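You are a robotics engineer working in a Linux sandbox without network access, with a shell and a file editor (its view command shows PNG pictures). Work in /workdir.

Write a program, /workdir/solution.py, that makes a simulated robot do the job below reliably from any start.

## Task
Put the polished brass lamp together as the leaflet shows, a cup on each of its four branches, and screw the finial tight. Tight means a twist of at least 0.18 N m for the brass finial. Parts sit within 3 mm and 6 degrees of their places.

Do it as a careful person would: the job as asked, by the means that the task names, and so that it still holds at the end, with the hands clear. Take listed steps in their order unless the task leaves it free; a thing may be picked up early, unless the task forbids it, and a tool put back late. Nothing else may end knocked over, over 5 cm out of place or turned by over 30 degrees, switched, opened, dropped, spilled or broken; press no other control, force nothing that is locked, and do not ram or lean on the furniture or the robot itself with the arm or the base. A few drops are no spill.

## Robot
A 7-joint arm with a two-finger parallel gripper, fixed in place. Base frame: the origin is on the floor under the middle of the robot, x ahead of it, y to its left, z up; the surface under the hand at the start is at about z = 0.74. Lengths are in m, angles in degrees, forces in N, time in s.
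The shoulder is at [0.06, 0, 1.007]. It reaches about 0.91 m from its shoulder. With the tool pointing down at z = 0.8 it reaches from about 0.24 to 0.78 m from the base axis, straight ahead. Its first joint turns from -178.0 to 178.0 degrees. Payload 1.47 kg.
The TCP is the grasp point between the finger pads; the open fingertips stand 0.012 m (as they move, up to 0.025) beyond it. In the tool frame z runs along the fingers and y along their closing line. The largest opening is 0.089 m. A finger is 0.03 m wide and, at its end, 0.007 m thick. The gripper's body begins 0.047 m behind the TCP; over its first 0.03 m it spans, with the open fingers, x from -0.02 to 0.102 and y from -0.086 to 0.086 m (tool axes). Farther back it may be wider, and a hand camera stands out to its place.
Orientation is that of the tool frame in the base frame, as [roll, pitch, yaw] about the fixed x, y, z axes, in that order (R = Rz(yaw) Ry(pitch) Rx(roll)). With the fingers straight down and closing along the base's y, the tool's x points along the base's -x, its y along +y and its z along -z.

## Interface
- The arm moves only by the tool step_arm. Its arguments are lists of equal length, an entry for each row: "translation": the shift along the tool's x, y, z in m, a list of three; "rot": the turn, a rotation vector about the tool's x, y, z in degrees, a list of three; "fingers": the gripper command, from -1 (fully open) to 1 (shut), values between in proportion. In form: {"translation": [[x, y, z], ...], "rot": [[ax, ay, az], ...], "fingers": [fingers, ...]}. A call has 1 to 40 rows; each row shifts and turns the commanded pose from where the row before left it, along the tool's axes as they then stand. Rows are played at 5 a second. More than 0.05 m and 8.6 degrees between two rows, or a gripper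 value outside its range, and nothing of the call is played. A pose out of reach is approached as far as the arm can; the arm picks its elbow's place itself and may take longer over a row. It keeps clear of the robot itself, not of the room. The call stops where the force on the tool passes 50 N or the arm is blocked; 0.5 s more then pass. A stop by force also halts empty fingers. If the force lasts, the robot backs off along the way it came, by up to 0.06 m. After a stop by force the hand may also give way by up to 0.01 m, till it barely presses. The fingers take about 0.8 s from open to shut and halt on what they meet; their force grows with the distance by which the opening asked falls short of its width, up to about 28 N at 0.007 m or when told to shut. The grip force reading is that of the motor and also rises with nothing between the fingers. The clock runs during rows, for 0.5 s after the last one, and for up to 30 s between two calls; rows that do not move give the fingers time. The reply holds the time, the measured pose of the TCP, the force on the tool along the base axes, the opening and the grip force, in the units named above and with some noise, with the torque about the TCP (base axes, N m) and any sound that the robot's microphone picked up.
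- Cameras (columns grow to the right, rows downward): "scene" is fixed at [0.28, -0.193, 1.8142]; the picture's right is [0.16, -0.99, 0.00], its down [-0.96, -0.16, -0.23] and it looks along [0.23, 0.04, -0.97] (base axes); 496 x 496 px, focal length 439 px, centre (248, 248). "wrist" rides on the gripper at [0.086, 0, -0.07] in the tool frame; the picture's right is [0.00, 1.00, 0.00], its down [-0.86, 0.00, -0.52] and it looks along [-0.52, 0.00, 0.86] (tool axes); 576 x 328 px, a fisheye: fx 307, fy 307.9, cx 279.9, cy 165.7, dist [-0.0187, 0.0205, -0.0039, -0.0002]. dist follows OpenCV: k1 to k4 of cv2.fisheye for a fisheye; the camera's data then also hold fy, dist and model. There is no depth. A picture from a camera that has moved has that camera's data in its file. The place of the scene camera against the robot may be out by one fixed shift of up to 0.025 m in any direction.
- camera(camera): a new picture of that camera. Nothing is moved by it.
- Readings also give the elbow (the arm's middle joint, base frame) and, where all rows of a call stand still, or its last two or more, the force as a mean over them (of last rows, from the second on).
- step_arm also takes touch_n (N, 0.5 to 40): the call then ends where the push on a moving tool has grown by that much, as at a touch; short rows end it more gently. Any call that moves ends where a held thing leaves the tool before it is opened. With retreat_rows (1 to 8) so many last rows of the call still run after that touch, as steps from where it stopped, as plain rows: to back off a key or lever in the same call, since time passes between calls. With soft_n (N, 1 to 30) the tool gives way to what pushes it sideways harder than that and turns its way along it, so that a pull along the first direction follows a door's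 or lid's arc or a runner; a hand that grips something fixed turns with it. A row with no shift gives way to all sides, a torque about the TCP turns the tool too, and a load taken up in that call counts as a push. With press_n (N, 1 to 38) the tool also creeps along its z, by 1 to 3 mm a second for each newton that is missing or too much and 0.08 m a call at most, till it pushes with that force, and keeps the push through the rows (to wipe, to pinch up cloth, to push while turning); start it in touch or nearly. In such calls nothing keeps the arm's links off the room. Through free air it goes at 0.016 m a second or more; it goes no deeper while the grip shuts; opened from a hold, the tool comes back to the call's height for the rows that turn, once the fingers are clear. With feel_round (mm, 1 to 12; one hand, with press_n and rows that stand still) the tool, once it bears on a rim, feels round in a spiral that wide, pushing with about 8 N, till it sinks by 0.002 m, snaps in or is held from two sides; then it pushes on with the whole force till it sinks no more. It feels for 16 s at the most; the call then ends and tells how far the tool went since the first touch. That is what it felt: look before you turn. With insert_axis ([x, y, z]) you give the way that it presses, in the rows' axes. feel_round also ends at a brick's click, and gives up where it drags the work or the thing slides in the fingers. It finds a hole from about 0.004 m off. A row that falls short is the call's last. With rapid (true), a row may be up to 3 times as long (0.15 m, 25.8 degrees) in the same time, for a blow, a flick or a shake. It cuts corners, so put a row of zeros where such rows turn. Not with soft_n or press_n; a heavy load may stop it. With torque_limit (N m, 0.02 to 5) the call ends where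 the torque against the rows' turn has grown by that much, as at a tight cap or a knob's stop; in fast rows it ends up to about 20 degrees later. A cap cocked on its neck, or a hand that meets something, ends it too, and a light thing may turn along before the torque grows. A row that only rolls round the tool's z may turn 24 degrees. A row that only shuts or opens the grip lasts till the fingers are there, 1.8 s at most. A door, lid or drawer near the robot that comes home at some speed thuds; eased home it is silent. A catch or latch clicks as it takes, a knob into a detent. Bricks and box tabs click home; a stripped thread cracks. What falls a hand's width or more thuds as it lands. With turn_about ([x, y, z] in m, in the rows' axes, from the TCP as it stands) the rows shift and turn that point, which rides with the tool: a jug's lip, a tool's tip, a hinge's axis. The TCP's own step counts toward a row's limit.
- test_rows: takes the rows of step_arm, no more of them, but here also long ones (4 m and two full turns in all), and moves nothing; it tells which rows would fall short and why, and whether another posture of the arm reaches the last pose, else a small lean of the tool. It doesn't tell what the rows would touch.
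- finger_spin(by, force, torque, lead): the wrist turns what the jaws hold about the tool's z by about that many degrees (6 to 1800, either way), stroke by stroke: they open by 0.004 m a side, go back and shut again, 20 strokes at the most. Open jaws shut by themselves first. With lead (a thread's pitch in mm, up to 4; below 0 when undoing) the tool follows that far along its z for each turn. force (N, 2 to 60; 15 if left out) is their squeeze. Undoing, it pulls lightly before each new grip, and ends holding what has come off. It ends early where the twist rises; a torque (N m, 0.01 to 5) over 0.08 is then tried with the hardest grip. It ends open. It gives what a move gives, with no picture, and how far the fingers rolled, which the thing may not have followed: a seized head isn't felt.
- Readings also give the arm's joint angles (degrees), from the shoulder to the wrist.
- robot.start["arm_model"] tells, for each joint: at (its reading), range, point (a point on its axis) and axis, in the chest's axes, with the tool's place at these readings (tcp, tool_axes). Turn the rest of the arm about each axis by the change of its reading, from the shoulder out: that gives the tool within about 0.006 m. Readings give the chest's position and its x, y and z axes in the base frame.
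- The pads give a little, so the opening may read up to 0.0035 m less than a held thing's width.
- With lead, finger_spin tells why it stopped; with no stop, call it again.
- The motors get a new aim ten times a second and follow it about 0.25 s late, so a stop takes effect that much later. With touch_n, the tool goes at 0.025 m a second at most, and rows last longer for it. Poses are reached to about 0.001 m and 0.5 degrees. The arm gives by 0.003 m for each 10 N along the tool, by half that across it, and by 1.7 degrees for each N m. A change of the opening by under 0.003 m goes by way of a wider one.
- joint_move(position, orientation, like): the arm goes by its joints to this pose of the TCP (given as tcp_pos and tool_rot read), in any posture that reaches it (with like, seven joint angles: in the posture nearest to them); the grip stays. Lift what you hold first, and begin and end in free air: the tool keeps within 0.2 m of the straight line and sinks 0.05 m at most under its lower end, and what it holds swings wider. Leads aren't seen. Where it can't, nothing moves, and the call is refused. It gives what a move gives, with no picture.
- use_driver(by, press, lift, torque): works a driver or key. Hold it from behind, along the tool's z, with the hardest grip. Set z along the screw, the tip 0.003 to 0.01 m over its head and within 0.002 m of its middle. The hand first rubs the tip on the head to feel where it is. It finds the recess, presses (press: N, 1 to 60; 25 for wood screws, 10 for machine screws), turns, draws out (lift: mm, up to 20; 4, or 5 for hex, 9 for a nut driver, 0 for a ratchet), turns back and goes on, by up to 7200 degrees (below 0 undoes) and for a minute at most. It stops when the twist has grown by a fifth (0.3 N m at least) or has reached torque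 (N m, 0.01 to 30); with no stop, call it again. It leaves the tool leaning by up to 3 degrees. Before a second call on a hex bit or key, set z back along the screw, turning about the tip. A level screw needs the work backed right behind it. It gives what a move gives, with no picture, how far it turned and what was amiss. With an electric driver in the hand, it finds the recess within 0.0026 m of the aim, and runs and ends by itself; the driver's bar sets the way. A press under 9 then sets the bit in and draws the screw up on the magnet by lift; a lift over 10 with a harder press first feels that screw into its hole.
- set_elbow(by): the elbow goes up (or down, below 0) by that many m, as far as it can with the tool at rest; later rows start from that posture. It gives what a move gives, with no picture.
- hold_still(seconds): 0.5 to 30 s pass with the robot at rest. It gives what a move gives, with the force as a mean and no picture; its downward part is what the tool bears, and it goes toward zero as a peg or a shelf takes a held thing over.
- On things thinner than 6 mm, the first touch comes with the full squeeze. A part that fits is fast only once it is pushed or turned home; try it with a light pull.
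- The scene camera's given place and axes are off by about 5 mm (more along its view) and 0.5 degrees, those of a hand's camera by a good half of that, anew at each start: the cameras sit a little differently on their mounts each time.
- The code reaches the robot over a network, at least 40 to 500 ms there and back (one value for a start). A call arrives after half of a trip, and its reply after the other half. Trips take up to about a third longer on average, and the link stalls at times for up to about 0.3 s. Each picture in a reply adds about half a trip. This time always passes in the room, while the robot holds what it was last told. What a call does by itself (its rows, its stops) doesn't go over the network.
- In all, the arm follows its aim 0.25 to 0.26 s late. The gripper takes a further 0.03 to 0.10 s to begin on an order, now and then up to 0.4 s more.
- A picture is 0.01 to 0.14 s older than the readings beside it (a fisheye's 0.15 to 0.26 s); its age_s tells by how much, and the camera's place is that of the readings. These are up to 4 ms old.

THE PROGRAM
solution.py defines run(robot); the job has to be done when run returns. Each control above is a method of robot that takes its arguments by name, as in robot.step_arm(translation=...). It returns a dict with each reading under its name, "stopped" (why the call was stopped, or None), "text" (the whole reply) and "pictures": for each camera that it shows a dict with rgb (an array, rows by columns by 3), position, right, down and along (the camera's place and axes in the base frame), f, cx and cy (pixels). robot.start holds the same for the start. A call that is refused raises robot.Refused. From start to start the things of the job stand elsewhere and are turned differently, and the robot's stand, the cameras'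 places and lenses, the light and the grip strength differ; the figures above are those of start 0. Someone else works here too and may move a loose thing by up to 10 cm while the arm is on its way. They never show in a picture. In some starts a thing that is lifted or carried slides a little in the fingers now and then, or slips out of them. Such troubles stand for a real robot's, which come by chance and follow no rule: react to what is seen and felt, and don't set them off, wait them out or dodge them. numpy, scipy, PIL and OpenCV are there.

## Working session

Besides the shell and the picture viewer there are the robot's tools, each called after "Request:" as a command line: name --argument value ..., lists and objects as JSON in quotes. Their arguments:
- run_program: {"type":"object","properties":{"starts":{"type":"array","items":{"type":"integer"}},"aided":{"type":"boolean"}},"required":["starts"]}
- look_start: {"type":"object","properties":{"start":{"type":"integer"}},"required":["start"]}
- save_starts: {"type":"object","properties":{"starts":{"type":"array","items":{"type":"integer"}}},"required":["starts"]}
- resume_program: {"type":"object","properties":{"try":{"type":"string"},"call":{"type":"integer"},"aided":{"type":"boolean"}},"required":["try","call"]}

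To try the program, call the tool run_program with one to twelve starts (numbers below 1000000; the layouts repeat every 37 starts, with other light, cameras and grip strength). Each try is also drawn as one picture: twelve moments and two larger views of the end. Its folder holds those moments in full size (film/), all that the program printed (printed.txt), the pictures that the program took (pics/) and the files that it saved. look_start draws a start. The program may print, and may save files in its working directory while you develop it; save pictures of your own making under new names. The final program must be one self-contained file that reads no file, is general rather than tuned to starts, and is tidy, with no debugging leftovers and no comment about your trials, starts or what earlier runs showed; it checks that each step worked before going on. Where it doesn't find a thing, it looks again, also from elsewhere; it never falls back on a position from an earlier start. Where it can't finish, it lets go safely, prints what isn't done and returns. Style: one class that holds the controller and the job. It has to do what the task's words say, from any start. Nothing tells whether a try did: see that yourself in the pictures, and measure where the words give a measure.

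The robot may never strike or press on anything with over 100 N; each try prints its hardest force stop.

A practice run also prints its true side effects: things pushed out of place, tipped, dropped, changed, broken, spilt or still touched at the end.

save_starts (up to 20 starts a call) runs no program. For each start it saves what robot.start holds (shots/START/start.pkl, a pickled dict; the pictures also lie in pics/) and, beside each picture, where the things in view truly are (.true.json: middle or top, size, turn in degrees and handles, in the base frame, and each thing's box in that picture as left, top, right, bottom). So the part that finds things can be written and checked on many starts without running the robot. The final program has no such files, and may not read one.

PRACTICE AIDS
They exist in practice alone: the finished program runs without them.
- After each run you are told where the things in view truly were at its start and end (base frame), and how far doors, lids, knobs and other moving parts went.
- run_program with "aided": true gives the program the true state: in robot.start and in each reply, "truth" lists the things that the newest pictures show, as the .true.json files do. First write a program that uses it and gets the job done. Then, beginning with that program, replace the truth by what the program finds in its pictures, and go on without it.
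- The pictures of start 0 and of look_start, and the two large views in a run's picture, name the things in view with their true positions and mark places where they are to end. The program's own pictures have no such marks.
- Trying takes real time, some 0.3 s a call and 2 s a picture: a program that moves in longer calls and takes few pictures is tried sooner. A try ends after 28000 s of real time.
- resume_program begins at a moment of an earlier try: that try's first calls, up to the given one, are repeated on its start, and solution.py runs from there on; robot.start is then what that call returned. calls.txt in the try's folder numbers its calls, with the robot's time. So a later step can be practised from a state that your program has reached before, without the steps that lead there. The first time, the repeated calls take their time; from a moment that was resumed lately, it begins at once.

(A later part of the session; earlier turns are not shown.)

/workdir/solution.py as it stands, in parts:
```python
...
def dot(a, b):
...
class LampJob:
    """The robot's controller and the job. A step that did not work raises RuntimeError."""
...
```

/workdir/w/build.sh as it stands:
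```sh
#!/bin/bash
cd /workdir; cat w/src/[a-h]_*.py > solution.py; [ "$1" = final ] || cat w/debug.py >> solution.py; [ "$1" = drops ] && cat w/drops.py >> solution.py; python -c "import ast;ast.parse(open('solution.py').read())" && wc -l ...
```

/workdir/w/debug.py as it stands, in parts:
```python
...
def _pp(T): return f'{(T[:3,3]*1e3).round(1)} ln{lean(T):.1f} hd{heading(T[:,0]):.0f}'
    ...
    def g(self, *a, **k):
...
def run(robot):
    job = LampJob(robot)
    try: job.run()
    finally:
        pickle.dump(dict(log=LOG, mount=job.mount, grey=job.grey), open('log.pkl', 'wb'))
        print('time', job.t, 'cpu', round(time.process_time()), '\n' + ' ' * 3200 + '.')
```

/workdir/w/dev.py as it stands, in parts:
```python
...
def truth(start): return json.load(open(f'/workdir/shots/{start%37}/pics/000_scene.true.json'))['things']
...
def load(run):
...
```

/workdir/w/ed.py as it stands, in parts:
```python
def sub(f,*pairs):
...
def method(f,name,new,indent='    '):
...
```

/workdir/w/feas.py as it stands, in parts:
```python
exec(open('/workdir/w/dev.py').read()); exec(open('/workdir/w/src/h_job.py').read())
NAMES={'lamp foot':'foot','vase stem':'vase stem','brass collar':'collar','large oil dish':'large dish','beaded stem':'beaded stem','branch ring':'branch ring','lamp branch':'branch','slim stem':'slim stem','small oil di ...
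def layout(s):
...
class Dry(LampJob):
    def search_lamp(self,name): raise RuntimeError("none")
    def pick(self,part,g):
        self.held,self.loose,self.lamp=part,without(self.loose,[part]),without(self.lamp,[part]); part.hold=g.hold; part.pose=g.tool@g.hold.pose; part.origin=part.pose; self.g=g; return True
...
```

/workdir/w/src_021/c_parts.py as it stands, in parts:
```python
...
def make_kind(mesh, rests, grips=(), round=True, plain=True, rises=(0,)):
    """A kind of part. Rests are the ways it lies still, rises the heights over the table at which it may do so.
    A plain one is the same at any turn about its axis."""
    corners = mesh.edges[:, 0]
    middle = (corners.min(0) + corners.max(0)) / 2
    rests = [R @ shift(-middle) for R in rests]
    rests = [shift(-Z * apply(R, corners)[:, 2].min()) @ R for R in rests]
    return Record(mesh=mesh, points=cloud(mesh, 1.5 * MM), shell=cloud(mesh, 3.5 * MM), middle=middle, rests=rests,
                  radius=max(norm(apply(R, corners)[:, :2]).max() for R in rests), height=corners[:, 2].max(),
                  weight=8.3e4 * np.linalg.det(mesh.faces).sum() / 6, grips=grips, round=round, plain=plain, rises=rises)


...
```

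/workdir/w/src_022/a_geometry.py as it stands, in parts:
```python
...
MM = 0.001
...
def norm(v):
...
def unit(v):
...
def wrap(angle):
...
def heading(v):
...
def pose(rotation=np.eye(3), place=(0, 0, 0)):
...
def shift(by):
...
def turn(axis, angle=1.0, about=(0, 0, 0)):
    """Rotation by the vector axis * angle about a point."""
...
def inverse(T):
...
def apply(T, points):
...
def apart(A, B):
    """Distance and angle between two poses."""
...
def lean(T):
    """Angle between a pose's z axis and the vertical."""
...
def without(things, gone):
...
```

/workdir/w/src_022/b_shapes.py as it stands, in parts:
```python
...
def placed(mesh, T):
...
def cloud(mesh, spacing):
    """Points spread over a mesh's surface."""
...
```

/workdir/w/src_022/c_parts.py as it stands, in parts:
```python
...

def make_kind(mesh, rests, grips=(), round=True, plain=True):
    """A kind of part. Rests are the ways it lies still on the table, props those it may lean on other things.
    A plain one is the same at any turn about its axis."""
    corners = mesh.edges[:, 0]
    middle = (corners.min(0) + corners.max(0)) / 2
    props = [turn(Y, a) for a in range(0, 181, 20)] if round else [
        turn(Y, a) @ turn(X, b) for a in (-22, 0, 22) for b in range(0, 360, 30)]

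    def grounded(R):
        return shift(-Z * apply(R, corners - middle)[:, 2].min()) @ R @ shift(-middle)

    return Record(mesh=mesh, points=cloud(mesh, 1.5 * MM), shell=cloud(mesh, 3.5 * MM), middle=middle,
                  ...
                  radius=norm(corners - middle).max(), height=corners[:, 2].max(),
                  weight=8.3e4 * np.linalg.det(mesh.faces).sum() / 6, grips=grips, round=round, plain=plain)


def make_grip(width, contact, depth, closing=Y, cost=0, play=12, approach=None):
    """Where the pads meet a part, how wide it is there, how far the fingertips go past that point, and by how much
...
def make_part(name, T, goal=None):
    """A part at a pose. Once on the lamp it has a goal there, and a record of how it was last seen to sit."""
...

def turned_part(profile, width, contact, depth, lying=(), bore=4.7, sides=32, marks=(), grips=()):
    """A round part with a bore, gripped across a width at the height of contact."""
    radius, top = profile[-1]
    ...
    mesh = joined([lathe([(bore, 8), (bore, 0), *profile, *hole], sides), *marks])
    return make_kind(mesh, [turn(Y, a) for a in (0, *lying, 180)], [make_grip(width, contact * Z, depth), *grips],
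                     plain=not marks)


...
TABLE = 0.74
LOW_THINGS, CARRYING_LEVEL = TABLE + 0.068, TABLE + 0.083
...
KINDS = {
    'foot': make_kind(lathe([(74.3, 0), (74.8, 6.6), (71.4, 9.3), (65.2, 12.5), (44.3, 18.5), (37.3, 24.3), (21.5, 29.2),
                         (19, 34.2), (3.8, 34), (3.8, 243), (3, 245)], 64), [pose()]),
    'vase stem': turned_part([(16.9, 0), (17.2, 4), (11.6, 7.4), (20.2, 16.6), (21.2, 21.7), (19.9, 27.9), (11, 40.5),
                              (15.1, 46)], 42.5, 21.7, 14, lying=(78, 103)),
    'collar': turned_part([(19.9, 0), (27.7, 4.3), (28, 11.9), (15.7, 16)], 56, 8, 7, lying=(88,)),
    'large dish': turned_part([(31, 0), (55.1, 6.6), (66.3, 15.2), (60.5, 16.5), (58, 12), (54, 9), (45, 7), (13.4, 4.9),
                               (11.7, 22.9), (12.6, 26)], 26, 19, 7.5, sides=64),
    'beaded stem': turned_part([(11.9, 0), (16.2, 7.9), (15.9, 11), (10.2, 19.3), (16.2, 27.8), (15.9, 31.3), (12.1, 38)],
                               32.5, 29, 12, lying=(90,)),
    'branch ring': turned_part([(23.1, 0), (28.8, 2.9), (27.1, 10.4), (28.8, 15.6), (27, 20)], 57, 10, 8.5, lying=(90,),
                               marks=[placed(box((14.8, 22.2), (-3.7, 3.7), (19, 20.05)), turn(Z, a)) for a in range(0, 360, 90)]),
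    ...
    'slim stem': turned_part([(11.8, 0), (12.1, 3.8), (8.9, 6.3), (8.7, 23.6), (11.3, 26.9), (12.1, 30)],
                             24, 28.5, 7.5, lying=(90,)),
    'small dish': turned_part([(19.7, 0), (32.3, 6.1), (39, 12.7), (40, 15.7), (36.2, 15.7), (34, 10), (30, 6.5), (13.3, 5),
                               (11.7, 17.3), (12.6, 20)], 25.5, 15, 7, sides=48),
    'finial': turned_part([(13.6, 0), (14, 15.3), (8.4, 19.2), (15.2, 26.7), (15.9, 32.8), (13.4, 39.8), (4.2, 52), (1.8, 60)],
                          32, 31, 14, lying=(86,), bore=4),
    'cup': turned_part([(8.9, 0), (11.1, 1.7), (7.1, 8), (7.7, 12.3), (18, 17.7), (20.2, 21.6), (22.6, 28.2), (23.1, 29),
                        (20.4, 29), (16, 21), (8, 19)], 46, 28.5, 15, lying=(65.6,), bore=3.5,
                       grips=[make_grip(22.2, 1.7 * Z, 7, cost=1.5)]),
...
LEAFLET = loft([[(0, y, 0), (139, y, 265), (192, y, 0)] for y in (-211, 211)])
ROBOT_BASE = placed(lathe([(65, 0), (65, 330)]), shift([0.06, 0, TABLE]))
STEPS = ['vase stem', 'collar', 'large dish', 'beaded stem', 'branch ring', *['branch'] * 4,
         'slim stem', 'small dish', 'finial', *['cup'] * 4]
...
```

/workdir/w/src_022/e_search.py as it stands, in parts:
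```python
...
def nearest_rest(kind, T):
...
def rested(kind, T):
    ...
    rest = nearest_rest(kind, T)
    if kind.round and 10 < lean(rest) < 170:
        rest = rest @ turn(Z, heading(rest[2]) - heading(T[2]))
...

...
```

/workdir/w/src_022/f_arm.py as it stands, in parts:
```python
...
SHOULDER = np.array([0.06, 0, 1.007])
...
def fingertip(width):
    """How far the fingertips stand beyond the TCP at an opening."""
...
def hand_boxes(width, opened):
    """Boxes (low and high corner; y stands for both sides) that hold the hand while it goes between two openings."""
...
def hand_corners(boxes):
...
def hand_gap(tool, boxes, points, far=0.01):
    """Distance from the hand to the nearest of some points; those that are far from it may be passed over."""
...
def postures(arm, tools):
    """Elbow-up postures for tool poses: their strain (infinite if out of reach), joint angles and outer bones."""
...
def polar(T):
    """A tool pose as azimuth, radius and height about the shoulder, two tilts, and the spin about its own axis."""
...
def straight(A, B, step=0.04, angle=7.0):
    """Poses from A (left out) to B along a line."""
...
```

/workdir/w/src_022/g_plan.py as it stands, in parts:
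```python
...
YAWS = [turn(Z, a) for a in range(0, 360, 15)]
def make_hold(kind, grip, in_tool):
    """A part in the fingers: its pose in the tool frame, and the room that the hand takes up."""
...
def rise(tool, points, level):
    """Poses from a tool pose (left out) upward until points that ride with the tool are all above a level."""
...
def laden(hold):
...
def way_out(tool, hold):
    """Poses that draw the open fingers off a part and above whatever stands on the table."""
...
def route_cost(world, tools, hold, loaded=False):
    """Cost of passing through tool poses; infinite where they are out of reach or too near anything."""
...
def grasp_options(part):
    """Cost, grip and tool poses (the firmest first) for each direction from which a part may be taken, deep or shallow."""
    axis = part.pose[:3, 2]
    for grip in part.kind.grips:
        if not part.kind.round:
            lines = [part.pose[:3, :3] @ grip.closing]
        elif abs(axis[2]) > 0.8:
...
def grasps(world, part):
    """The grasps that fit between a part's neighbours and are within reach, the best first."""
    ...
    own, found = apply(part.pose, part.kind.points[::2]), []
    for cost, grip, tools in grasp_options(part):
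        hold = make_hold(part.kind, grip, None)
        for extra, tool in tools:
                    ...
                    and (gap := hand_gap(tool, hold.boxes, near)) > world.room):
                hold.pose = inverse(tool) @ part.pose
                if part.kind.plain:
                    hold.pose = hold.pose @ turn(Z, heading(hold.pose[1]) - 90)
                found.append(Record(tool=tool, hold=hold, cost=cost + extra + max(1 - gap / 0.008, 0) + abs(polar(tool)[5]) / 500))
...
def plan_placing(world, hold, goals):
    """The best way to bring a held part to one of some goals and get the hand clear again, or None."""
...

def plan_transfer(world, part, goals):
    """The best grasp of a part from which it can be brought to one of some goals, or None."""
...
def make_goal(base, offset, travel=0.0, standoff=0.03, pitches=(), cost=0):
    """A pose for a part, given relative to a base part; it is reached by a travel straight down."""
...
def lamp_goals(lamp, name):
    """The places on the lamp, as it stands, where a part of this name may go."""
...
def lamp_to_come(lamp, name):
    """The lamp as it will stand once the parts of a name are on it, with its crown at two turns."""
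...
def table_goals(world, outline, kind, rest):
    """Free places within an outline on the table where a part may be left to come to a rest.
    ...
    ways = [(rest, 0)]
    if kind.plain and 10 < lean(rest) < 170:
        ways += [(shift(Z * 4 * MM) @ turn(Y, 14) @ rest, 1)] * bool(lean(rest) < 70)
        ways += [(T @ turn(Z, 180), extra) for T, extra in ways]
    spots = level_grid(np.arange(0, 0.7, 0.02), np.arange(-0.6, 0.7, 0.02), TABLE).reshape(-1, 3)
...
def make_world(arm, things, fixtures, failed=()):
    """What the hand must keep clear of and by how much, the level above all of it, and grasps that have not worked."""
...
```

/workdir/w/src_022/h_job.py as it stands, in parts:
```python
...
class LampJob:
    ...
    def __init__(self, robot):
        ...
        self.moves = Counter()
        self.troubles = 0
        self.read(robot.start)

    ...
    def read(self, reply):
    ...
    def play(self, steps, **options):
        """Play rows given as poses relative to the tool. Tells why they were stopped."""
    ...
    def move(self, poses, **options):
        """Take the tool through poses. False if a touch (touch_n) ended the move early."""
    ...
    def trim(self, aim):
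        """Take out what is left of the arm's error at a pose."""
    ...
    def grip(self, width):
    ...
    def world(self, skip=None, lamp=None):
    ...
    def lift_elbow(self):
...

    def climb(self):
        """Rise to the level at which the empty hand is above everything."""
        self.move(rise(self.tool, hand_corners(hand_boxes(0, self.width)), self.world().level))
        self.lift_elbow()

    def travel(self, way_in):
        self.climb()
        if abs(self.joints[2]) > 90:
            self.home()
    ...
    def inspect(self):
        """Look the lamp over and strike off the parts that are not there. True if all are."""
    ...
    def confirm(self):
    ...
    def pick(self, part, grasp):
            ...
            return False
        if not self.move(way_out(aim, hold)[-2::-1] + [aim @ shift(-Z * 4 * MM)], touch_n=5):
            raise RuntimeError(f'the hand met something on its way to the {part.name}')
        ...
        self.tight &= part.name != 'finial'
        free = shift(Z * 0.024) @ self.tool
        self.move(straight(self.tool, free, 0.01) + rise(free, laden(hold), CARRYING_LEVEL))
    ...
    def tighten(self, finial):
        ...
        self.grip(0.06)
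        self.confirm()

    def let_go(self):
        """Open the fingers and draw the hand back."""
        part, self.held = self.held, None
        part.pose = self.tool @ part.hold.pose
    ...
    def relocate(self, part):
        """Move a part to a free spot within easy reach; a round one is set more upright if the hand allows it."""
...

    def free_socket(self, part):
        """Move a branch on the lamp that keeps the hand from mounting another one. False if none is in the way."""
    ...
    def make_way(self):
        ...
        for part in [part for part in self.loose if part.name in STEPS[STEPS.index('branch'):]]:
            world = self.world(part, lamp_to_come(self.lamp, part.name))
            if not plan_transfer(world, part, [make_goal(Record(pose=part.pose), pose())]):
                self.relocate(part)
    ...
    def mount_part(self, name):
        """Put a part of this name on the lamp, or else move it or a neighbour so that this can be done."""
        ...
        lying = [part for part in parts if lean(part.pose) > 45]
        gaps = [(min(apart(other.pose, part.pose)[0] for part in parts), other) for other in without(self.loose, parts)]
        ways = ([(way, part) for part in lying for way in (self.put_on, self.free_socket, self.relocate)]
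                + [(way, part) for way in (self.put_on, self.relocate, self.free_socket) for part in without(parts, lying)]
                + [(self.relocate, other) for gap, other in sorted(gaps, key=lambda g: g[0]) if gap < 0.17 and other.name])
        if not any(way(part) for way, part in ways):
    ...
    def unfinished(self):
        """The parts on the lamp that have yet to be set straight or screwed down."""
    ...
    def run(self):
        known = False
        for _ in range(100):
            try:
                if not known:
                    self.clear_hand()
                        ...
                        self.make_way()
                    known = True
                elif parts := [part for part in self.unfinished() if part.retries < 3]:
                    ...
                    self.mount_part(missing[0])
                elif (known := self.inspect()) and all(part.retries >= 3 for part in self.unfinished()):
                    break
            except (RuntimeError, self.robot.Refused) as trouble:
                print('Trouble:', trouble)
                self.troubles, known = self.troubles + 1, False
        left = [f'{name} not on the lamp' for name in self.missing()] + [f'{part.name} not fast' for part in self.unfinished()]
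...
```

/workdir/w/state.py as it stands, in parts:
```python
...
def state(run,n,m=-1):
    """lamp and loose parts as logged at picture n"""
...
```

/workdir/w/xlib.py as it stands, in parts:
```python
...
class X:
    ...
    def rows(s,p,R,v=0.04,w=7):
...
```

```bash
cd /workdir; cat > /tmp/e.py <<'EOF'
exec(open('/workdir/w/ed.py').read())
method('g_plan.py','plan_transfer','''
def plan_taking(world, grasp):
    """Add to a grasp the hand's way in and the lift that frees the part, straight up or out from under something.
    Tells their cost."""
    tool, hold = grasp.tool, grasp.hold
    out = way_out(tool, hold)
    grasp.way_in = rise(out[-1], hold.corners, world.level)[::-1] + out[-1:]
    cost = route_cost(world, out + grasp.way_in, hold)
    for extra, grasp.lift in [(0, 0.024 * Z), (1, 0.01 * Z - 0.05 * tool[:3, 2]), (2, 0.02 * Z - 0.05 * unit(tool[:3, 2] * [1, 1, 0]))]:
        free = shift(grasp.lift) @ tool
        if cost < np.inf and (lifting := route_cost(world, rise(free, laden(hold), world.level) + [free] * bool(extra), hold, True)) < np.inf:
            return max(cost, lifting + extra)
    return np.inf


def plan_transfer(world, part, goals):
    """The best grasp of a part from which it can be brought to one of some goals, or None."""
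    best, placings = None, {}
    for grasp in grasps(world, part):
        if best and grasp.cost > best.cost - 0.5:
            break
        hold = grasp.hold
        key = tuple(np.round(hold.pose[:3, 2 * part.kind.round:] * ([20] * (3 - 2 * part.kind.round) + [400])).flat)
        if key not in placings:
            placings[key] = plan_placing(world, hold, goals)
        if placings[key] is None or best and grasp.cost + placings[key].cost > best.cost:
            continue
        grasp.placing = placings[key]
        grasp.cost += grasp.placing.cost + 0.5 * plan_taking(world, grasp)
        if grasp.cost < (best.cost if best else np.inf):
            best = grasp
    return best
''','')
sub('h_job.py',("free = shift(Z * 0.024) @ self.tool","free = shift(grasp.lift) @ self.tool"),
("            if not plan_transfer(world, part, [make_goal(Record(pose=part.pose), pose())]):","            if all(plan_taking(world, grasp) == np.inf for grasp in grasps(world, part)):"))
sub('c_parts.py',('''    return make_kind(mesh, [turn(Y, a) for a in (0, *lying, 180)], [make_grip(width, contact * Z, depth), *grips],
                     plain=not marks)''','''    grips = [make_grip(width, contact * Z, depth), make_grip(top, top / 2 * Z, 10, Z, cost=2), *grips]
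    return make_kind(mesh, [turn(Y, a) for a in (0, *lying, 180)], grips, plain=not marks)'''))
sub('g_plan.py',("        if not part.kind.round:\n            lines","        if not part.kind.round or grip.closing is Z:\n            lines"),
('''                    hold.pose = hold.pose @ turn(Z, heading(hold.pose[1]) - 90)''','''                    hold.pose = hold.pose @ turn(Z, heading(hold.pose[2]) if grip.closing is Z else heading(hold.pose[1]) - 90)'''))
EOF
python /tmp/e.py; cat > w/mc.py <<'EOF'
# mc.py seed count: dry recovery from random drops
exec(open('/workdir/w/feas.py').read().split("if __name__")[0])
rng=np.random.default_rng(int(sys.argv[1])); only=set(map(int,sys.argv[3:]))
def case(rng):
    s=int(rng.integers(37)); k=int(rng.integers(16)); name=STEPS[k]
    st=pickle.load(open(f'shots/{s}/start.pkl','rb')); job=Dry(Record(start=st)); loose=layout(s); job.line=[]
    job.lamp=[make_part("foot",shift(p.pose[:3,3])) for p in loose if p.name=='foot']; job.loose=[p for p in loose if p.name!='foot']
    L=job.lamp[0].pose[:3,3]; az=heading(L)
    job.fixtures=[cloud(ROBOT_BASE,0.02),cloud(placed(LEAFLET,shift(L+0.2*unit(L*[1,1,0]))@turn(Z,az)),0.012)]
    job.outline=ConvexHull([p.pose[:2,3] for p in job.loose]).equations
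    for n in STEPS[:k]:
        job.loose=without(job.loose,[next(p for p in job.loose if p.name==n)]); g=min(lamp_goals(job.lamp,n),key=lambda g:g.cost); job.lamp.append(make_part(n,g.base.pose@g.offset,g))
    part=next(p for p in job.loose if p.name==name); w=job.world(part); kind=part.kind
    t=rng.random(); P0=apply(part.pose,kind.middle); P=P0+(L-P0)*t+rng.normal(0,0.075,3); P[2]=TABLE
    rest=kind.rests[rng.integers(len(kind.rests))]; T=shift(P)@turn(Z,rng.random()*360)@rest
    low=cKDTree(w.points[w.points[:,2]<0.80,:2]); away=turn(Z,rng.random()*360)[:3,0]
    while low.query(apply(T,kind.shell)[:,:2])[0].min()<0.002: T=shift(away*0.003)@T
    part.pose=T; return s,k,job,part
if __name__=='__main__':
  for i in range(int(sys.argv[2])):
    s,k,job,part=case(rng); P=apply(part.pose,part.kind.middle); name=part.name; t0=time.time(); L=job.lamp[0].pose[:3,3]
    if only and i not in only or norm((P-SHOULDER)[:2])<0.24: continue
    head=f'{i} s{s} k{k} {name} r{norm((P-SHOULDER)[:2]):.2f} dl{norm((P-L)[:2]):.3f} side{wrap(heading(P-L)-heading(L)):.0f} ln{lean(part.pose):.0f} ax{wrap(heading(part.pose[:3,2 if part.kind.round else 0])-heading(P-L)):.0f}'
    for o in [o for o in job.loose if o.name==name and o is not part]: o.name='x'+name if 0 else None
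    n0=len(job.lamp); ok=False
    try:
        for _ in range(8):
            job.mount_part(name)
            if len(job.lamp)>n0: ok=True; break
    except RuntimeError as e: pass
    print('ok  ' if ok else 'FAIL',head,f'{time.time()-t0:.0f}s',len(job.line),*(job.line if only or not ok else []),flush=True)
EOF
export OMP_NUM_THREADS=1; timeout 550 python w/mc.py 1 60 > /tmp/o1 2>&1 & timeout 550 python w/mc.py 2 60 > /tmp/o2 2>&1; wait; cat /tmp/o1 /tmp/o2 | grep -c "^ok"; grep -hv "^ok" /tmp/o1 /tmp/o2 | cut -c1-200
```

```text
7
FAIL 1 s15 k10 small dish r0.36 dl0.158 side178 ln180 ax125 1s 0
Traceback (most recent call last):
  File "/workdir/w/mc.py", line 21, in <module>
    s,k,job,part=case(rng); P=apply(part.pose,part.kind.middle); name=part.name; t0=time.time(); L=job.lamp[0].pose[:3,3]
                 ~~~~^^^^^
  File "/workdir/w/mc.py", line 12, in case
    job.loose=without(job.loose,[next(p for p in job.loose if p.name==n)]); g=min(lamp_goals(job.lamp,n),key=lambda g:g.cost); job.lamp.append(make_part(n,g.base.pose@g.offset,g))
                                 ~~~~^^^^^^^^^^^^^^^^^^^^^^^^^^^^^^^^^^^
StopIteration
Traceback (most recent call last):
  File "/workdir/w/mc.py", line 21, in <module>
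    s,k,job,part=case(rng); P=apply(part.pose,part.kind.middle); name=part.name; t0=time.time(); L=job.lamp[0].pose[:3,3]
                 ~~~~^^^^^
  File "/workdir/w/mc.py", line 12, in case
    job.loose=without(job.loose,[next(p for p in job.loose if p.name==n)]); g=min(lamp_goals(job.lamp,n),key=lambda g:g.cost); job.lamp.append(make_part(n,g.base.pose@g.offset,g))
                                 ~~~~^^^^^^^^^^^^^^^^^^^^^^^^^^^^^^^^^^^
StopIteration
```

```bash
cd /workdir; python - <<'EOF'
s=open('w/mc.py').read()
s=s.replace("    L=job.lamp[0].pose[:3,3]; az","""    for n in set(STEPS):
        for _ in range(STEPS.count(n)-sum(p.name==n for p in job.loose)):
            job.fixtures=[]; g=table_goals(job.world(),ConvexHull([p.pose[:2,3] for p in job.loose]).equations,KINDS[n],KINDS[n].rests[0])[0]; job.loose.append(make_part(n,g.base.pose))
    L=job.lamp[0].pose[:3,3]; az""")
s=s.replace("rest=kind.rests[rng.integers(len(kind.rests))]","rest=kind.rests[rng.integers(len(kind.rests))*('dish' not in name)]")
open('w/mc.py','w').write(s)
EOF
export OMP_NUM_THREADS=1; timeout 550 python w/mc.py 1 100 > /tmp/o1 2>&1 & timeout 550 python w/mc.py 2 100 > /tmp/o2 2>&1; wait; cat /tmp/o1 /tmp/o2 | grep -c "^ok"; grep -v "^ok" /tmp/o1 /tmp/o2 | cut -c1-200
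```

```text
110
/tmp/o1:FAIL 5 s33 k13 cup r0.77 dl0.422 side-56 ln66 ax146 1s 0
/tmp/o1:FAIL 8 s22 k4 branch ring r0.58 dl0.233 side80 ln180 ax10 29s 3 [branch ring r0.64 g57 t0 d9 c0.1 180->180] [branch ring r0.48 g57 t0 d9 c0.2 180->180] [branch ring r0.48 g57 t0 d9 c0.2 180->1
/tmp/o1:FAIL 11 s24 k14 cup r0.59 dl0.100 side25 ln0 ax-60 23s 0
/tmp/o1:FAIL 32 s33 k9 slim stem r0.30 dl0.202 side149 ln180 ax82 11s 3 [small dish r0.35 g26 t0 d7 c0.4 0->0] [small dish r0.48 g26 t0 d7 c0.2 0->0] [small dish r0.48 g26 t0 d7 c0.2 0->0]
/tmp/o1:FAIL 54 s4 k5 branch r0.71 dl0.126 side6 ln91 ax46 1s 0
/tmp/o1:FAIL 56 s10 k4 branch ring r0.70 dl0.124 side82 ln180 ax-30 35s 4 [branch ring r0.73 g57 t10 d6 c2.0 180->180] [branch ring r0.52 g57 t0 d9 c0.7 180->180] [branch ring r0.52 g57 t0 d9 c0.7 180
/tmp/o1:FAIL 60 s13 k5 branch r0.57 dl0.153 side-10 ln91 ax-90 2s 0
/tmp/o1:FAIL 64 s21 k4 branch ring r0.49 dl0.106 side18 ln180 ax121 36s 3 [branch ring r0.55 g57 t20 d6 c2.1 180->180] [branch ring r0.56 g57 t0 d9 c0.4 180->180] [branch ring r0.56 g57 t0 d9 c0.4 180
/tmp/o2:FAIL 16 s2 k9 slim stem r0.48 dl0.158 side98 ln180 ax-147 14s 3 [finial r0.51 g32 t20 d14 c0.5 0->0] [finial r0.49 g32 t0 d14 c0.1 0->0] [finial r0.49 g32 t0 d14 c0.1 0->0]
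/tmp/o2:FAIL 21 s21 k4 branch ring r0.66 dl0.328 side-48 ln180 ax43 34s 3 [branch ring r0.71 g57 t10 d6 c1.5 180->180] [branch ring r0.56 g57 t0 d9 c0.4 180->180] [branch ring r0.56 g57 t0 d9 c0.4 180
/tmp/o2:FAIL 22 s3 k11 finial r0.55 dl0.093 side-30 ln86 ax-95 11s 1 [cup r0.65 g46 t10 d15 c1.4 0->0]
/tmp/o2:FAIL 26 s26 k11 finial r0.53 dl0.137 side-105 ln180 ax-151 33s 3 [finial r0.59 g32 t10 d14 c0.6 180->180] [finial r0.54 g32 t0 d14 c0.4 180->180] [finial r0.54 g32 t0 d14 c0.4 180->180]
/tmp/o2:FAIL 30 s21 k6 branch r0.82 dl0.429 side-8 ln91 ax71 2s 0
/tmp/o2:FAIL 32 s5 k3 beaded stem r0.42 dl0.143 side155 ln180 ax-89 38s 6 [beaded stem r0.47 g32 t0 d7 c1.2 180->180] [beaded stem r0.52 g32 t0 d7 c1.0 180->180] [beaded stem r0.52 g32 t0 d7 c1.0 180-
/tmp/o2:FAIL 33 s5 k11 finial r0.63 dl0.095 side20 ln180 ax-114 20s 0
/tmp/o2:FAIL 53 s25 k3 beaded stem r0.63 dl0.224 side72 ln180 ax-171 12s 3 [beaded stem r0.68 g32 t0 d7 c0.9 180->180] [beaded stem r0.48 g32 t0 d7 c0.9 180->180] [beaded stem r0.48 g32 t0 d7 c0.9 180
/tmp/o2:FAIL 59 s31 k11 finial r0.34 dl0.236 side142 ln180 ax-38 20s 3 [finial r0.39 g32 t0 d14 c0.2 180->180] [finial r0.48 g32 t0 d14 c0.1 180->180] [finial r0.48 g32 t0 d14 c0.1 180->180]
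```

```bash
cd /workdir; cat > /tmp/e.py <<'EOF'
exec(open('/workdir/w/ed.py').read())
sub('c_parts.py',
("def make_kind(mesh, rests, grips=(), round=True, plain=True):","def make_kind(mesh, rests, grips=(), round=True, plain=True, reversible=False):"),
("A plain one is the same at any turn about its axis.","A plain one is the same at any turn about its axis, a reversible one with either end up."),
("round=round, plain=plain)","round=round, plain=plain,\n                  flips=[turn(X, a, middle) for a in (0, 180)[:1 + reversible]])"),
("def turned_part(profile, width, contact, depth, lying=(), bore=4.7, sides=32, marks=(), grips=()):","def turned_part(profile, width, contact, depth, leans, bore=4.7, sides=32, marks=(), grips=(), reversible=False):"),
('"""A round part with a bore, gripped across a width at the height of contact."""','"""A round part with a bore, gripped across a width at the height of contact, that rests at some leans."""'),
("[turn(Y, a) for a in (0, *lying, 180)], grips, plain=not marks)","[turn(Y, a) for a in leans], grips, plain=not marks, reversible=reversible)"),
("lying=(78, 103)","(0, 78, 103, 180)"),("lying=(88,)","(0, 88, 180)"),("7.5, sides=64","7.5, (0, 180), sides=64"),
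("32.5, 29, 12, lying=(90,)","32.5, 29, 12, (0, 90), reversible=True"),("8.5, lying=(90,)","8.5, (0, 90, 180)"),
("7.5, lying=(90,)","7.5, (0, 90), reversible=True"),("15, 7, sides=48","15, 7, (0, 180), sides=48"),("lying=(86,)","(0, 86)"),("lying=(65.6,)","(0, 65.6, 180)"))
sub('g_plan.py',
('''    """Cost, grip and tool poses (the firmest first) for each direction from which a part may be taken, deep or shallow."""
    axis = part.pose[:3, 2]
''','''    """Cost, grip and tool poses (the firmest first) for each direction from which a part may be taken, deep or shallow."""
    axis = part.pose[:3, 2]
'''),
("    for cost, grip, tools in grasp_options(part):\n","    ends = [make_part(part.name, part.pose @ flip) for flip in part.kind.flips]\n    for end, (cost, grip, tools) in [(end, option) for end in ends for option in grasp_options(end)]:\n"),
("hold.pose = inverse(tool) @ part.pose","hold.pose = inverse(tool) @ end.pose"),
("    if kind.plain and 10 < lean(rest) < 170:","    if kind.round and 10 < lean(rest) < 170:"),
("        ways += [(T @ turn(Z, 180), extra) for T, extra in ways]","        ways = [(T @ spin, extra) for T, extra in ways for spin in YAWS[::12 if kind.plain else 1]]"))
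EOF
python /tmp/e.py; cat > w/mcw.py <<'EOF'
exec(open('/workdir/w/mc.py').read().split("if __name__=='__main__':\n  for i")[0])
for i in range(max(only)+1):
    s,k,job,part=case(rng)
    if i not in only: continue
    world=job.world(part); G=grasps(world,part); print('==',i,part.name,polar(part.pose)[:2].round(2),len(G),'grasps')
    for g in G[:6]:
        out=way_out(g.tool,g.hold); wi=rise(out[-1],g.hold.corners,world.level)[::-1]+out[-1:]
        print(f'  {g.cost:.2f} w{g.hold.grip.width*1e3:.0f}',polar(g.tool).round(2),'out',route_cost(world,out,g.hold),'in',route_cost(world,wi,g.hold),'take',plan_taking(world,g),'place',bool(plan_placing(world,g.hold,table_goals(world,job.outline,part.kind,nearest_rest(part.kind,part.pose)))))
    own=apply(part.pose, part.kind.points[::2]); rows=[]
    for cost,grip,tools in grasp_options(part):
        hold=make_hold(part.kind,grip,None)
        for extra,tool in tools: rows.append((tool,apply(tool, hold.corners)[:, 2].min()-TABLE,hand_gap(tool, hold.boxes, own),hand_gap(tool, hold.boxes, world.points)))
    st,q,_=postures(job.arm,[r[0] for r in rows]); ok=np.array([[r[1]>0.0009,r[2]>0.0003,r[3]>0.0015] for r in rows]); ok=np.c_[ok,np.isfinite(st)]
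    print('  table,own,others,reach',dict(Counter(map(lambda r:''.join(map(str,map(int,r))),ok))))
EOF
git diff 2>/dev/null | head -0; sed -i 's/rest=kind.rests\[rng.integers(len(kind.rests))\*(.dish. not in name)\]/rest=kind.rests[rng.integers(len(kind.rests))*("dish" not in name)]/' w/mc.py
export OMP_NUM_THREADS=1; timeout 570 python w/mc.py 1 130 > /tmp/o1 2>&1 & timeout 570 python w/mc.py 2 130 > /tmp/o2 2>&1; wait; cat /tmp/o1 /tmp/o2 | grep -c "^ok"; grep -v "^ok" /tmp/o1 /tmp/o2 | cut -c1-200
```

```text
161
/tmp/o1:FAIL 5 s33 k13 cup r0.77 dl0.422 side-56 ln66 ax146 1s 0
/tmp/o1:FAIL 11 s24 k14 cup r0.59 dl0.100 side25 ln0 ax-60 17s 0
/tmp/o1:FAIL 54 s4 k5 branch r0.71 dl0.126 side6 ln91 ax46 1s 0
/tmp/o1:FAIL 60 s13 k5 branch r0.57 dl0.153 side-10 ln91 ax-90 2s 0
/tmp/o2:FAIL 30 s21 k6 branch r0.82 dl0.429 side-8 ln91 ax71 1s 0
/tmp/o2:FAIL 33 s5 k11 finial r0.63 dl0.095 side20 ln86 ax-114 2s 0
```

```bash
cd /workdir; export OMP_NUM_THREADS=1; python w/mcw.py 1 0 5 11 54 60 > /tmp/o3 2>&1 & python w/mcw.py 2 0 30 33 > /tmp/o4 2>&1; wait; cat /tmp/o3 /tmp/o4 | cut -c1-200
```

```text
== 5 cup [-23.92   0.78] 0 grasps
  table,own,others,reach {'1110': 203, '1100': 33, '0110': 125, '0100': 4, '0101': 26, '1101': 42, '0010': 479, '0011': 134, '1010': 183, '0000': 42, '1000': 21, '0001': 46, '1001': 14}
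== 11 cup [42.26  0.59] 43 grasps
  0.37 w46 [42.27  0.6  -0.23 -0.95 19.98  2.73] out inf in inf take inf place True
  1.09 w46 [42.56  0.6  -0.23 -5.99 19.08 17.44] out inf in inf take inf place True
  1.13 w46 [42.28  0.6  -0.22 -0.95 19.98  2.72] out inf in inf take inf place True
  1.16 w46 [ 42.2    0.6   -0.23   4.23  19.55 -12.2 ] out inf in inf take inf place True
  1.26 w46 [ 42.59   0.6   -0.23 -25.77  23.69  47.41] out inf in inf take inf place True
  1.27 w46 [ 42.46   0.6   -0.23 -15.06  23.6   32.54] out inf in inf take inf place True
  table,own,others,reach {'1101': 2757, '1100': 568, '1111': 138, '1110': 209, '0101': 94, '0100': 86, '0110': 12, '0111': 4, '0001': 4611, '0000': 1218, '0010': 169, '0011': 118}
== 54 branch [24.8   0.68] 2 grasps
  2.67 w14 [ 24.59   0.72  -0.24   3.12  -1.73 -28.97] out inf in 0.2623615875234593 take inf place True
  3.34 w14 [ 24.58   0.72  -0.24   3.12  -1.73 -28.96] out inf in 0.26090857265041373 take inf place True
  table,own,others,reach {'0100': 245, '1100': 87, '0101': 167, '1101': 180, '1011': 11, '1001': 249, '1110': 19, '0010': 46, '1010': 24, '0110': 13, '0001': 576, '0000': 359, '1000': 82, '1111': 4, '
== 60 branch [1.41 0.57] 2 grasps
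  1.25 w21 [-6.31  0.57 -0.24 -4.22 -9.71 -4.11] out inf in 0.025129145380111753 take inf place True
  1.69 w21 [-6.29  0.57 -0.23 -4.23 -9.71 -4.13] out inf in 0.02530905756524771 take inf place True
  table,own,others,reach {'0101': 149, '1101': 172, '1001': 239, '1011': 10, '0011': 5, '1111': 8, '0001': 527, '0000': 452, '1000': 98, '0100': 288, '1100': 110, '0110': 4, '1110': 4, '0010': 5, '101
== 30 branch [-16.62   0.81] 0 grasps
  table,own,others,reach {'0100': 110, '1100': 155, '1000': 269, '0000': 371, '0010': 295, '1010': 55, '1110': 69, '0101': 213, '0001': 323, '1001': 38, '1101': 70, '0110': 118}
== 33 finial [3.88 0.64] 1 grasps
  4.32 w60 [ 1.12  0.65 -0.24 -2.71 10.42 -7.35] out inf in inf take inf place True
  table,own,others,reach {'1101': 278, '0101': 281, '1111': 2, '0110': 16, '0100': 131, '1110': 18, '1100': 106}
```

```bash
cd /workdir; cat > /tmp/e.py <<'EOF'
exec(open('/workdir/w/ed.py').read())
method('g_plan.py','way_out','''
def way_out(tool, hold, by=0.04):
    """Poses that draw the open fingers off a part and above whatever stands on the table."""
    back = tool @ shift(-Z * by)
    return straight(tool, back, 0.02) + rise(back, hold.corners, LOW_THINGS)


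def overhang(world, tool, boxes):
    """How far the hand has to be drawn back along its fingers before it can rise."""
    corners = hand_corners(boxes)
    return next((by for by in (0, 0.03, 0.06) if all(
        hand_gap(T, boxes, world.points) > world.room for T in rise(tool @ shift(-Z * by), corners, world.level))), 0)
''','')
method('g_plan.py','plan_taking','''
def plan_approach(world, grasp):
    """Add the empty hand's way in to a grasp. Tells its cost."""
    tool, hold = grasp.tool, grasp.hold
    grasp.back = 0.04 + overhang(world, tool @ shift(-Z * 0.04), hold.boxes)
    out = way_out(tool, hold, grasp.back)
    grasp.way_in = rise(out[-1], hold.corners, world.level)[::-1] + out[-1:]
    return route_cost(world, out + grasp.way_in, hold) + 30 * (grasp.back - 0.04)


def plan_taking(world, grasp):
    """Add to a grasp the way in and the lift that frees the part, straight up or out from under something.
    Tells their cost."""
    cost, along = plan_approach(world, grasp), grasp.tool[:3, 2]
    lifts = [0.024 * Z, 0.01 * Z - (grasp.back + 0.01) * along, 0.02 * Z - grasp.back * unit(along * [1, 1, 0])]
    for extra, grasp.lift in enumerate(lifts if cost < np.inf else []):
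        free = shift(grasp.lift) @ grasp.tool
        tools = straight(grasp.tool, free, 0.025)[1:] + rise(free, laden(grasp.hold), world.level)
        if (lifting := route_cost(world, tools, grasp.hold, True)) < np.inf:
            return max(cost, lifting + extra)
    return np.inf


def can_take(world, part):
    return any(plan_taking(world, grasp) < np.inf for grasp in grasps(world, part))


def plan_dragging(world, part):
    """A way to set a fingertip on a part and draw it toward open table within easy reach, or None."""
    own, hold = apply(part.pose, part.kind.shell), make_hold(part.kind, make_grip(0, 0, 0, play=0), None)
    middle, tall = own.mean(0), cKDTree(world.points[world.points[:, 2] > LOW_THINGS, :2])
    pulls = [by for by in (0.06 * yaw[:3, 0] for yaw in YAWS)
             if world.tree.query(np.linspace(own + by / 6, own + by, 6))[0].min() > 3 * MM]
    pulls.sort(key=lambda by: abs(norm((middle + by - SHOULDER)[:2]) - 0.43) - 2 * min(tall.query((middle + by)[:2])[0], 0.2))
    for by, tilt, yaw in itertools.product(pulls[:6], (20, 35, 45, 52), YAWS):
        spot = own[np.argmax(2 * own[:, 2] - norm((own - middle + 0.008 * yaw[:3, 0])[:, :2]))]
        tool = shift(spot) @ yaw @ turn(Y, -tilt) @ turn(X, 180) @ shift([15.5 * MM, 0, -fingertip(0)])
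        drag = Record(tool=shift(Z * 6 * MM) @ tool, hold=hold, by=by)
        if route_cost(world, straight(tool, shift(by) @ tool, 0.01) + [tool], hold) < np.inf and plan_approach(world, drag) < np.inf:
            return drag
    return None
''','')
method('h_job.py','climb','''
    def climb(self):
        """Rise to the level at which the empty hand is above everything."""
        world, boxes = self.world(), hand_boxes(self.width, self.width)
        back = self.tool @ shift(-Z * overhang(world, self.tool, boxes))
        self.move([back] + rise(back, hand_corners(boxes), world.level))
        self.lift_elbow()
''')
sub('h_job.py',("way_out(aim, hold)[-2::-1]","way_out(aim, hold, grasp.back)[-2::-1]"),
("""            world = self.world(part, lamp_to_come(self.lamp, part.name))
            if all(plan_taking(world, grasp) == np.inf for grasp in grasps(world, part)):""","""            if not can_take(self.world(part, lamp_to_come(self.lamp, part.name)), part):"""),
("    def free_socket(self, part):",'''    def drag(self, part):
        """Draw a part that cannot be gripped where it lies along the table. False if there is no way to."""
        if not (drag := plan_dragging(self.world(skip=part), part)):
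            return False
        self.fingers = 1.0
        self.travel(drag.way_in)
        if self.move(way_out(drag.tool, drag.hold, drag.back)[-2::-1] + [drag.tool], touch_n=4):
            self.trim(drag.tool)
            if not self.move(straight(self.tool, shift(-Z * 0.012) @ self.tool, 2 * MM), touch_n=3):
                self.play([shift(drag.by @ self.tool[:3, :3] / 20)] * 20, press_n=6, insert_axis=(-self.tool[2, :3]).tolist())
        self.move([shift(Z * 0.01) @ self.tool])
        self.troubles, self.known = self.troubles + 1, False
        return True

    def clear_around(self, part):
        """Move a neighbour of a part, if only loose things keep the hand from it."""
        near = [other for other in self.loose if other.name and 0 < apart(other.pose, part.pose)[0] < 0.17]
        return (can_take(make_world(self.arm, self.lamp, self.fixtures), part) and not can_take(self.world(part), part)
                and any(self.relocate(other) for other in sorted(near, key=lambda other: apart(other.pose, part.pose)[0])))

    def free_socket(self, part):'''),
("""        gaps = [(min(apart(other.pose, part.pose)[0] for part in parts), other) for other in without(self.loose, parts)]
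""",""),
("""[(self.relocate, other) for gap, other in sorted(gaps, key=lambda g: g[0]) if gap < 0.17 and other.name])""","""[(way, part) for way in (self.clear_around, self.drag) for part in parts])"""),
("        self.troubles = 0\n        self.read","        self.troubles, self.known = 0, False\n        self.read"),
("        known = False\n        for _","        for _"),("if not known:","if not self.known:"),("                    known = True","                    self.known = True"),
("""                elif (known := self.inspect()) and all(part.retries >= 3 for part in self.unfinished()):
                    break
""","""                else:
                    self.confirm()
                    if all(part.retries >= 3 for part in self.unfinished()):
                        break
"""),
("self.troubles, known = self.troubles + 1, False","self.troubles, self.known = self.troubles + 1, False"))
s=open('/workdir/w/feas.py').read()
s=s.replace("    def pick(self,part,g):","""    def drag(self,part):
        t0=time.time(); d=plan_dragging(self.world(part),part)
        if d: part.pose=shift(d.by)@part.pose; self.line.append(f'<drag {polar(d.tool).round(2)} {d.by.round(2)} {time.time()-t0:.0f}s>')
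        return bool(d)
    def pick(self,part,g):""")
open('/workdir/w/feas.py','w').write(s)
EOF
python /tmp/e.py;  export OMP_NUM_THREADS=1; python w/mc.py 1 61 5 11 54 60 > /tmp/o3 2>&1 & python w/mc.py 2 34 30 33 > /tmp/o4 2>&1; wait; cat /tmp/o3 /tmp/o4 | cut -c1-400; python - <<'EOF'
exec(open('/workdir/w/state.py').read())
for run,n,name in [('022_start108',60,'collar'),('022_start103',138,'beaded stem')]:
    d,arm,lamp,loose=state(run,n); part=next(p for p in loose if p.name==name)
    world=make_world(arm,without(lamp+loose,[part]),[cloud(ROBOT_BASE,0.02)]); t0=time.time()
    print(can_take(world,part)); g=plan_dragging(world,part); print(g and (polar(g.tool),g.by),time.time()-t0)
EOF
```

```text
ok   5 s33 k13 cup r0.77 dl0.422 side-56 ln66 ax146 3s 2 <drag [-22.88   0.77  -0.19   7.78 -18.43  22.88] [-0.04 -0.04  0.  ] 0s> cup r0.81 g46 t20 d15 c1.4;
FAIL 11 s24 k14 cup r0.59 dl0.100 side25 ln0 ax-60 26s 0
FAIL 54 s4 k5 branch r0.71 dl0.126 side6 ln91 ax46 6s 0
ok   60 s13 k5 branch r0.57 dl0.153 side-10 ln91 ax-90 3s 3 <drag [-2.63  0.57 -0.22 17.76 -9.2  62.63] [-0.02 -0.06  0.  ] 0s> [branch r0.62 g21 t11 d7 c1.9 91->91] branch r0.58 g71 t4 d5 c1.4;
FAIL 30 s21 k6 branch r0.82 dl0.429 side-8 ln91 ax71 8s 0
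FAIL 33 s5 k11 finial r0.63 dl0.095 side20 ln86 ax-114 3s 0
False
(array([ 49.8417,   0.8638,  -0.2179,  -4.3889, -51.8145,  -4.8417]), array([-0.0424, -0.0424,  0.    ])) 2.829267978668213
True
None 0.6113021373748779
```

```bash
cd /workdir; cat w/rh0.py; echo ----; cat w/rh.py; sed -n 175,182p runs/022_start108/calls.txt; grep -n " 8[0-2][0-9]\.[0-9]" runs/022_start103/calls.txt | head -30
```

```text
# collect branch holds (views + truth) for replays
exec(open('/workdir/w/dev.py').read())
out=[]
for run in sorted(os.listdir('runs')):
    if run<'017': continue
    d=load(run); cur=None
    for e in d['log']:
        fh=[m for m in e['marks'] if m[0]=='find_in_hand']; sg=[m for m in e['marks'] if m[0]=='sight']
        if sg: lastsight=(e,sg[-1][1])
        if not fh: cur=None; continue
        nm,T=fh[0][1][-1]; k=KINDS[nm]
        if nm!='branch' or not e['truth']: continue
        if cur is None:
            se,things=lastsight; P=min((t for n,t in things if n=='branch'),key=lambda t:norm(t[:3,3]-se['tool'][:3,3]))
            gi=min(range(5),key=lambda i:abs(k.grips[i].width-e['width']-0.002)); g=k.grips[gi]; it=inverse(se['tool']@shift(Z*4*MM))@P
            c=apply(it,g.contact)
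            opts=[np.array([s*MM,0,fingertip(g.width)-max(sh*g.depth,2.5*MM)]) for s in (0,8,-8,12,-12) for sh in ((1,0.75,0.55,0.4) if g.approach is None else (1,.85,.7))]
            o=min(opts,key=lambda o:norm((o-c)*[1,0,1])+0.002*(o[2]-opts[0][2])/0.00275*0.5); it=shift(o-c)@it
            R=it[:3,:3]; y=R@g.closing; y*=np.sign(y[1]); it=turn(np.degrees(np.cross(y,Y)),1,o)@it
            cur=dict(run=run,gi=gi,pose=it,snap=(o-c)*1e3,shots=[]); out.append(cur)
        ts=[t for t in e['truth'] if t['name']=='lamp branch' and norm(t['centre']-apply(T,k.middle))<0.03]
        t=min(ts,key=lambda t:norm(t['centre']-apply(T,k.middle))) if ts else None
        lamp=[(n,t_) for n,t_ in fh[0][1][:-1] if n and (n=='foot' or t_[2,3]>0.77 and norm((t_-fh[0][1][0][1])[:2,3])<0.12)]
        cur['shots'].append(dict(e={a:e[a] for a in ('pic','width','tool','n')},grey=d['grey'],mount=d['mount'],truth=t,lamp=lamp,old=T))
pickle.dump(out,open('w/holds.pkl','wb'))
k=KINDS['branch']
for h in out:
    f=lambda P,s:(s['e']['tool'][:3,:3].T@(apply(P,k.middle)-s['truth']['centre'])*1e3).round(1)
    print(h['run'][1:].replace('_start','/'),h['shots'][0]['e']['n'],'g',h['gi'],'snap',h['snap'].round(1)[[0,2]],'kin',*[f(s['e']['tool']@h['pose'],s) for s in h['shots'][:3] if s['truth']],'old',*[f(s['old'],s) for s in h['shots'][:3][-1:] if s['truth']])
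----
exec(open('/workdir/w/dev.py').read())
H=pickle.load(open('w/holds.pkl','rb')); k=KINDS['branch']
def variant(tight,slide,margin):
  def f(hold, tool, view, others):
    mesh, T, contact = hold.kind.mesh, tool @ hold.pose, hold.grip.contact
    down = unit(tool[2, 1] * tool[:3, 1] - Z); axes=np.transpose([np.cross(tool[:3,1],down),tool[:3,1],down])
    def refit(guess, slack, reaches):
        guess = fit(mesh, guess, [view], slack, reaches, others, axes, contact)
        return guess, agreement(mesh, guess, [view], others, 0.15)[0]
    best = refit(T, tight, (4, 3, 2)); bar = max(best[1] + margin, 0.3)
    for by in (2.5,5,7.5):
        g,q=refit(shift(down*by*MM)@T,slide,(5,3,2))
        if q>bar: best,bar=(g,q),q
    return best
  return f
V={'a':variant((0.2,0.4,0.2,0.5,0.15,0.5),(0.2,0.4,1,0.5,0.15,0.5),0.05),
   'b':variant((0.04,0.2,0.3,0.3,0.05,0.3),(0.04,0.2,1,0.3,0.05,0.3),0.05),
   'c':variant((0.02,0.05,0.1,0.1,0.02,0.1),(0.02,0.05,1,0.1,0.02,0.1),0.05),
   'd':variant((0.04,0.2,1,0.3,0.05,0.3),(0.04,0.2,1,0.3,0.05,0.3),0.05)}
for name in sys.argv[1:]:
    res={0:[],1:[],2:[]}; qs=[]
    for h in H:
        if h['gi']>2 or norm(h['snap'][[0,2]])>2.5: continue
        hold=Record(kind=k,grip=k.grips[h['gi']],pose=h['pose'])
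        for s in h['shots'][:3]:
            e=s['e']; v=make_view(e['pic'],s['grey'],placed(finger_mesh(e['width']),e['tool'])); set_mount(v,s['mount'])
            if name in V: P,q=V[name](hold,e['tool'],v,[apply(t,KINDS[n].mesh.faces) for n,t in s['lamp']]); qs.append(q)
            else: P=e['tool']@hold.pose if name=='kin' else s['old']
            hold.pose=inverse(e['tool'])@P
        if s['truth']: res[h['gi']].append(np.r_[e['tool'][:3,:3].T@(apply(P,k.middle)-s['truth']['centre'])*1e3,lean(P)-s['truth']['tilt']])
    for g,r in res.items(): r=np.array(r); print(name,g,len(r),'mean',r.mean(0).round(2),'sd',r.std(0).round(2),'max',abs(r).max(0).round(1))
    if qs: print('   q',np.percentile(qs,[0,3,10,50]).round(2))
175 367.0 s step_arm
176 367.9 s step_arm
177 369.5 s joint_move
178 372.3 s step_arm
179 372.6 s camera
180 374.6 s step_arm
181 375.0 s camera
182 376.8 s step_arm
362:362 804.6 s step_arm
363:363 805.6 s step_arm
364:364 806.7 s step_arm
365:365 808.9 s step_arm
366:366 809.8 s step_arm
367:367 811.8 s joint_move
368:368 814.8 s step_arm
369:369 815.2 s camera
370:370 817.3 s step_arm
371:371 817.8 s camera
372:372 819.9 s step_arm
373:373 820.3 s camera
374:374 822.6 s step_arm
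375:375 823.0 s camera
376:376 825.0 s step_arm
377:377 825.4 s camera
378:378 827.5 s step_arm
379:379 828.0 s camera
```

```bash
cd /workdir; cat > w/mkres.py <<'EOF'
# mkres.py RUN picture stop_count: append a practice hook that restores the job's state and stops early
exec(open('/workdir/w/state.py').read())
d,arm,lamp,loose=state(sys.argv[1],int(sys.argv[2])); s=int(sys.argv[1].split('start')[1])
outline=ConvexHull([t['centre'][:2] for t in truth(s)]).equations
open('solution.py','a').write(f'''
_init = LampJob.__init__
def __init__(self, robot):
    _init(self, robot); self.mount = np.array({d['mount'].tolist()}); self.grey = np.array({d['grey'].tolist()}); self.outline = np.array({outline.tolist()})
    for name, T in {[(p.name,p.pose.tolist()) for p in lamp]}:
        T = np.array(T); g = min(lamp_goals(self.lamp, name), key=lambda g: np.dot(apart(g.base.pose @ g.offset, T), (1, 1e-4))) if self.lamp else None
        self.lamp.append(make_part(name, T, g)); self.lamp[-1].seen = True
    self.tight = True
LampJob.__init__ = __init__
_mp = LampJob.mount_part
def mount_part(self, name):
    if len(self.lamp) >= {int(sys.argv[3])}: raise KeyboardInterrupt('practice stop')
    _mp(self, name)
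LampJob.mount_part = mount_part
''')
EOF
cat >> w/debug.py <<'EOF'
_drag = plan_dragging
def plan_dragging(world, part):
    g = _drag(world, part); print('== DRAG', part.name, _pp(part.pose), g and (polar(g.tool).round(3), g.by.round(3))); return g
EOF
sed -i 's/    try: job.run()/    try: job.run()\n    except KeyboardInterrupt: pass/' w/debug.py
w/build.sh; python w/mkres.py 022_start108 60 3
```

```text
1796 solution.py
```

Request:
resume_program --try "022_start108" --call 177 --aided true

```text
start 108: the program ran to its end; ended at 621 s after 117 calls; force stops 0; side effects: none; picture: runs/023_start108/film.png
truly, at the start (base frame, m): lamp foot middle [0.474, 0.293, 0.862], turned -92.0 degrees; vase stem middle [0.279, 0.558, 0.763], turned 142.0 degrees; brass collar middle [0.571, 0.689, 0.748], turned -162.0 degrees; large oil dish middle [0.407, 0.544, 0.753], turned -75.0 degrees; beaded stem middle [0.44, 0.765, 0.759], turned -14.0 degrees; branch ring middle [0.571, 0.571, 0.75], turned 150.0 degrees; slim stem middle [0.585, 0.363, 0.755], turned -111.0 degrees; small oil dish middle [0.337, 0.261, 0.75], turned -88.0 degrees; lamp branch middle [0.318, 0.354, 0.763], turned -150.0 degrees; oil cup middle [0.67, -0.085, 0.754], turned -153.0 degrees; lamp branch middle [0.425, 0.03, 0.767], turned -138.0 degrees; oil cup middle [0.272, 0.001, 0.754], turned -26.0 degrees; lamp branch middle [0.355, 0.127, 0.763], turned 82.0 degrees; oil cup middle [0.305, -0.137, 0.754], turned 147.0 degrees; lamp branch middle [0.548, 0.058, 0.775], turned 94.0 degrees; oil cup middle [0.423, -0.156, 0.754], turned 131.0 degrees
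truly, at the end (base frame, m): lamp foot middle [0.474, 0.293, 0.862], turned -92.0 degrees; vase stem middle [0.474, 0.293, 0.797], turned 23.0 degrees; brass collar middle [0.475, 0.293, 0.828], turned 112.0 degrees; large oil dish middle [0.407, 0.544, 0.753], turned -75.0 degrees; beaded stem middle [0.44, 0.765, 0.759], turned -14.0 degrees; branch ring middle [0.571, 0.571, 0.75], turned 150.0 degrees; slim stem middle [0.501, -0.02, 0.755], turned -142.0 degrees; small oil dish middle [0.541, -0.101, 0.75], turned -132.0 degrees; lamp branch middle [0.318, 0.354, 0.763], turned -150.0 degrees; oil cup middle [0.439, -0.06, 0.754], turned -137.0 degrees; lamp branch middle [0.425, 0.03, 0.767], turned -138.0 degrees; oil cup middle [0.301, 0.439, 0.754], turned 34.0 degrees; lamp branch middle [0.355, 0.127, 0.763], turned 82.0 degrees; oil cup middle [0.305, -0.137, 0.754], turned 147.0 degrees; lamp branch middle [0.548, 0.058, 0.775], turned 94.0 degrees; oil cup middle [0.423, -0.156, 0.754], turned 131.0 degrees
                                                                                                                                                                                                                                                                                                                                                                                                                                                                                                                                                                                                                                                                                                                                                                                                                                                                                                                                                                                                                                                                                                                                                                                                                                                                                                                                                                                                             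                                                                                                                                                                                                                                                                                                                                                                                                                                                                                                                                                                                                                                                                                                                                                                                                                                                                                                                                                                                                                                                                                                                                                                                     .
```

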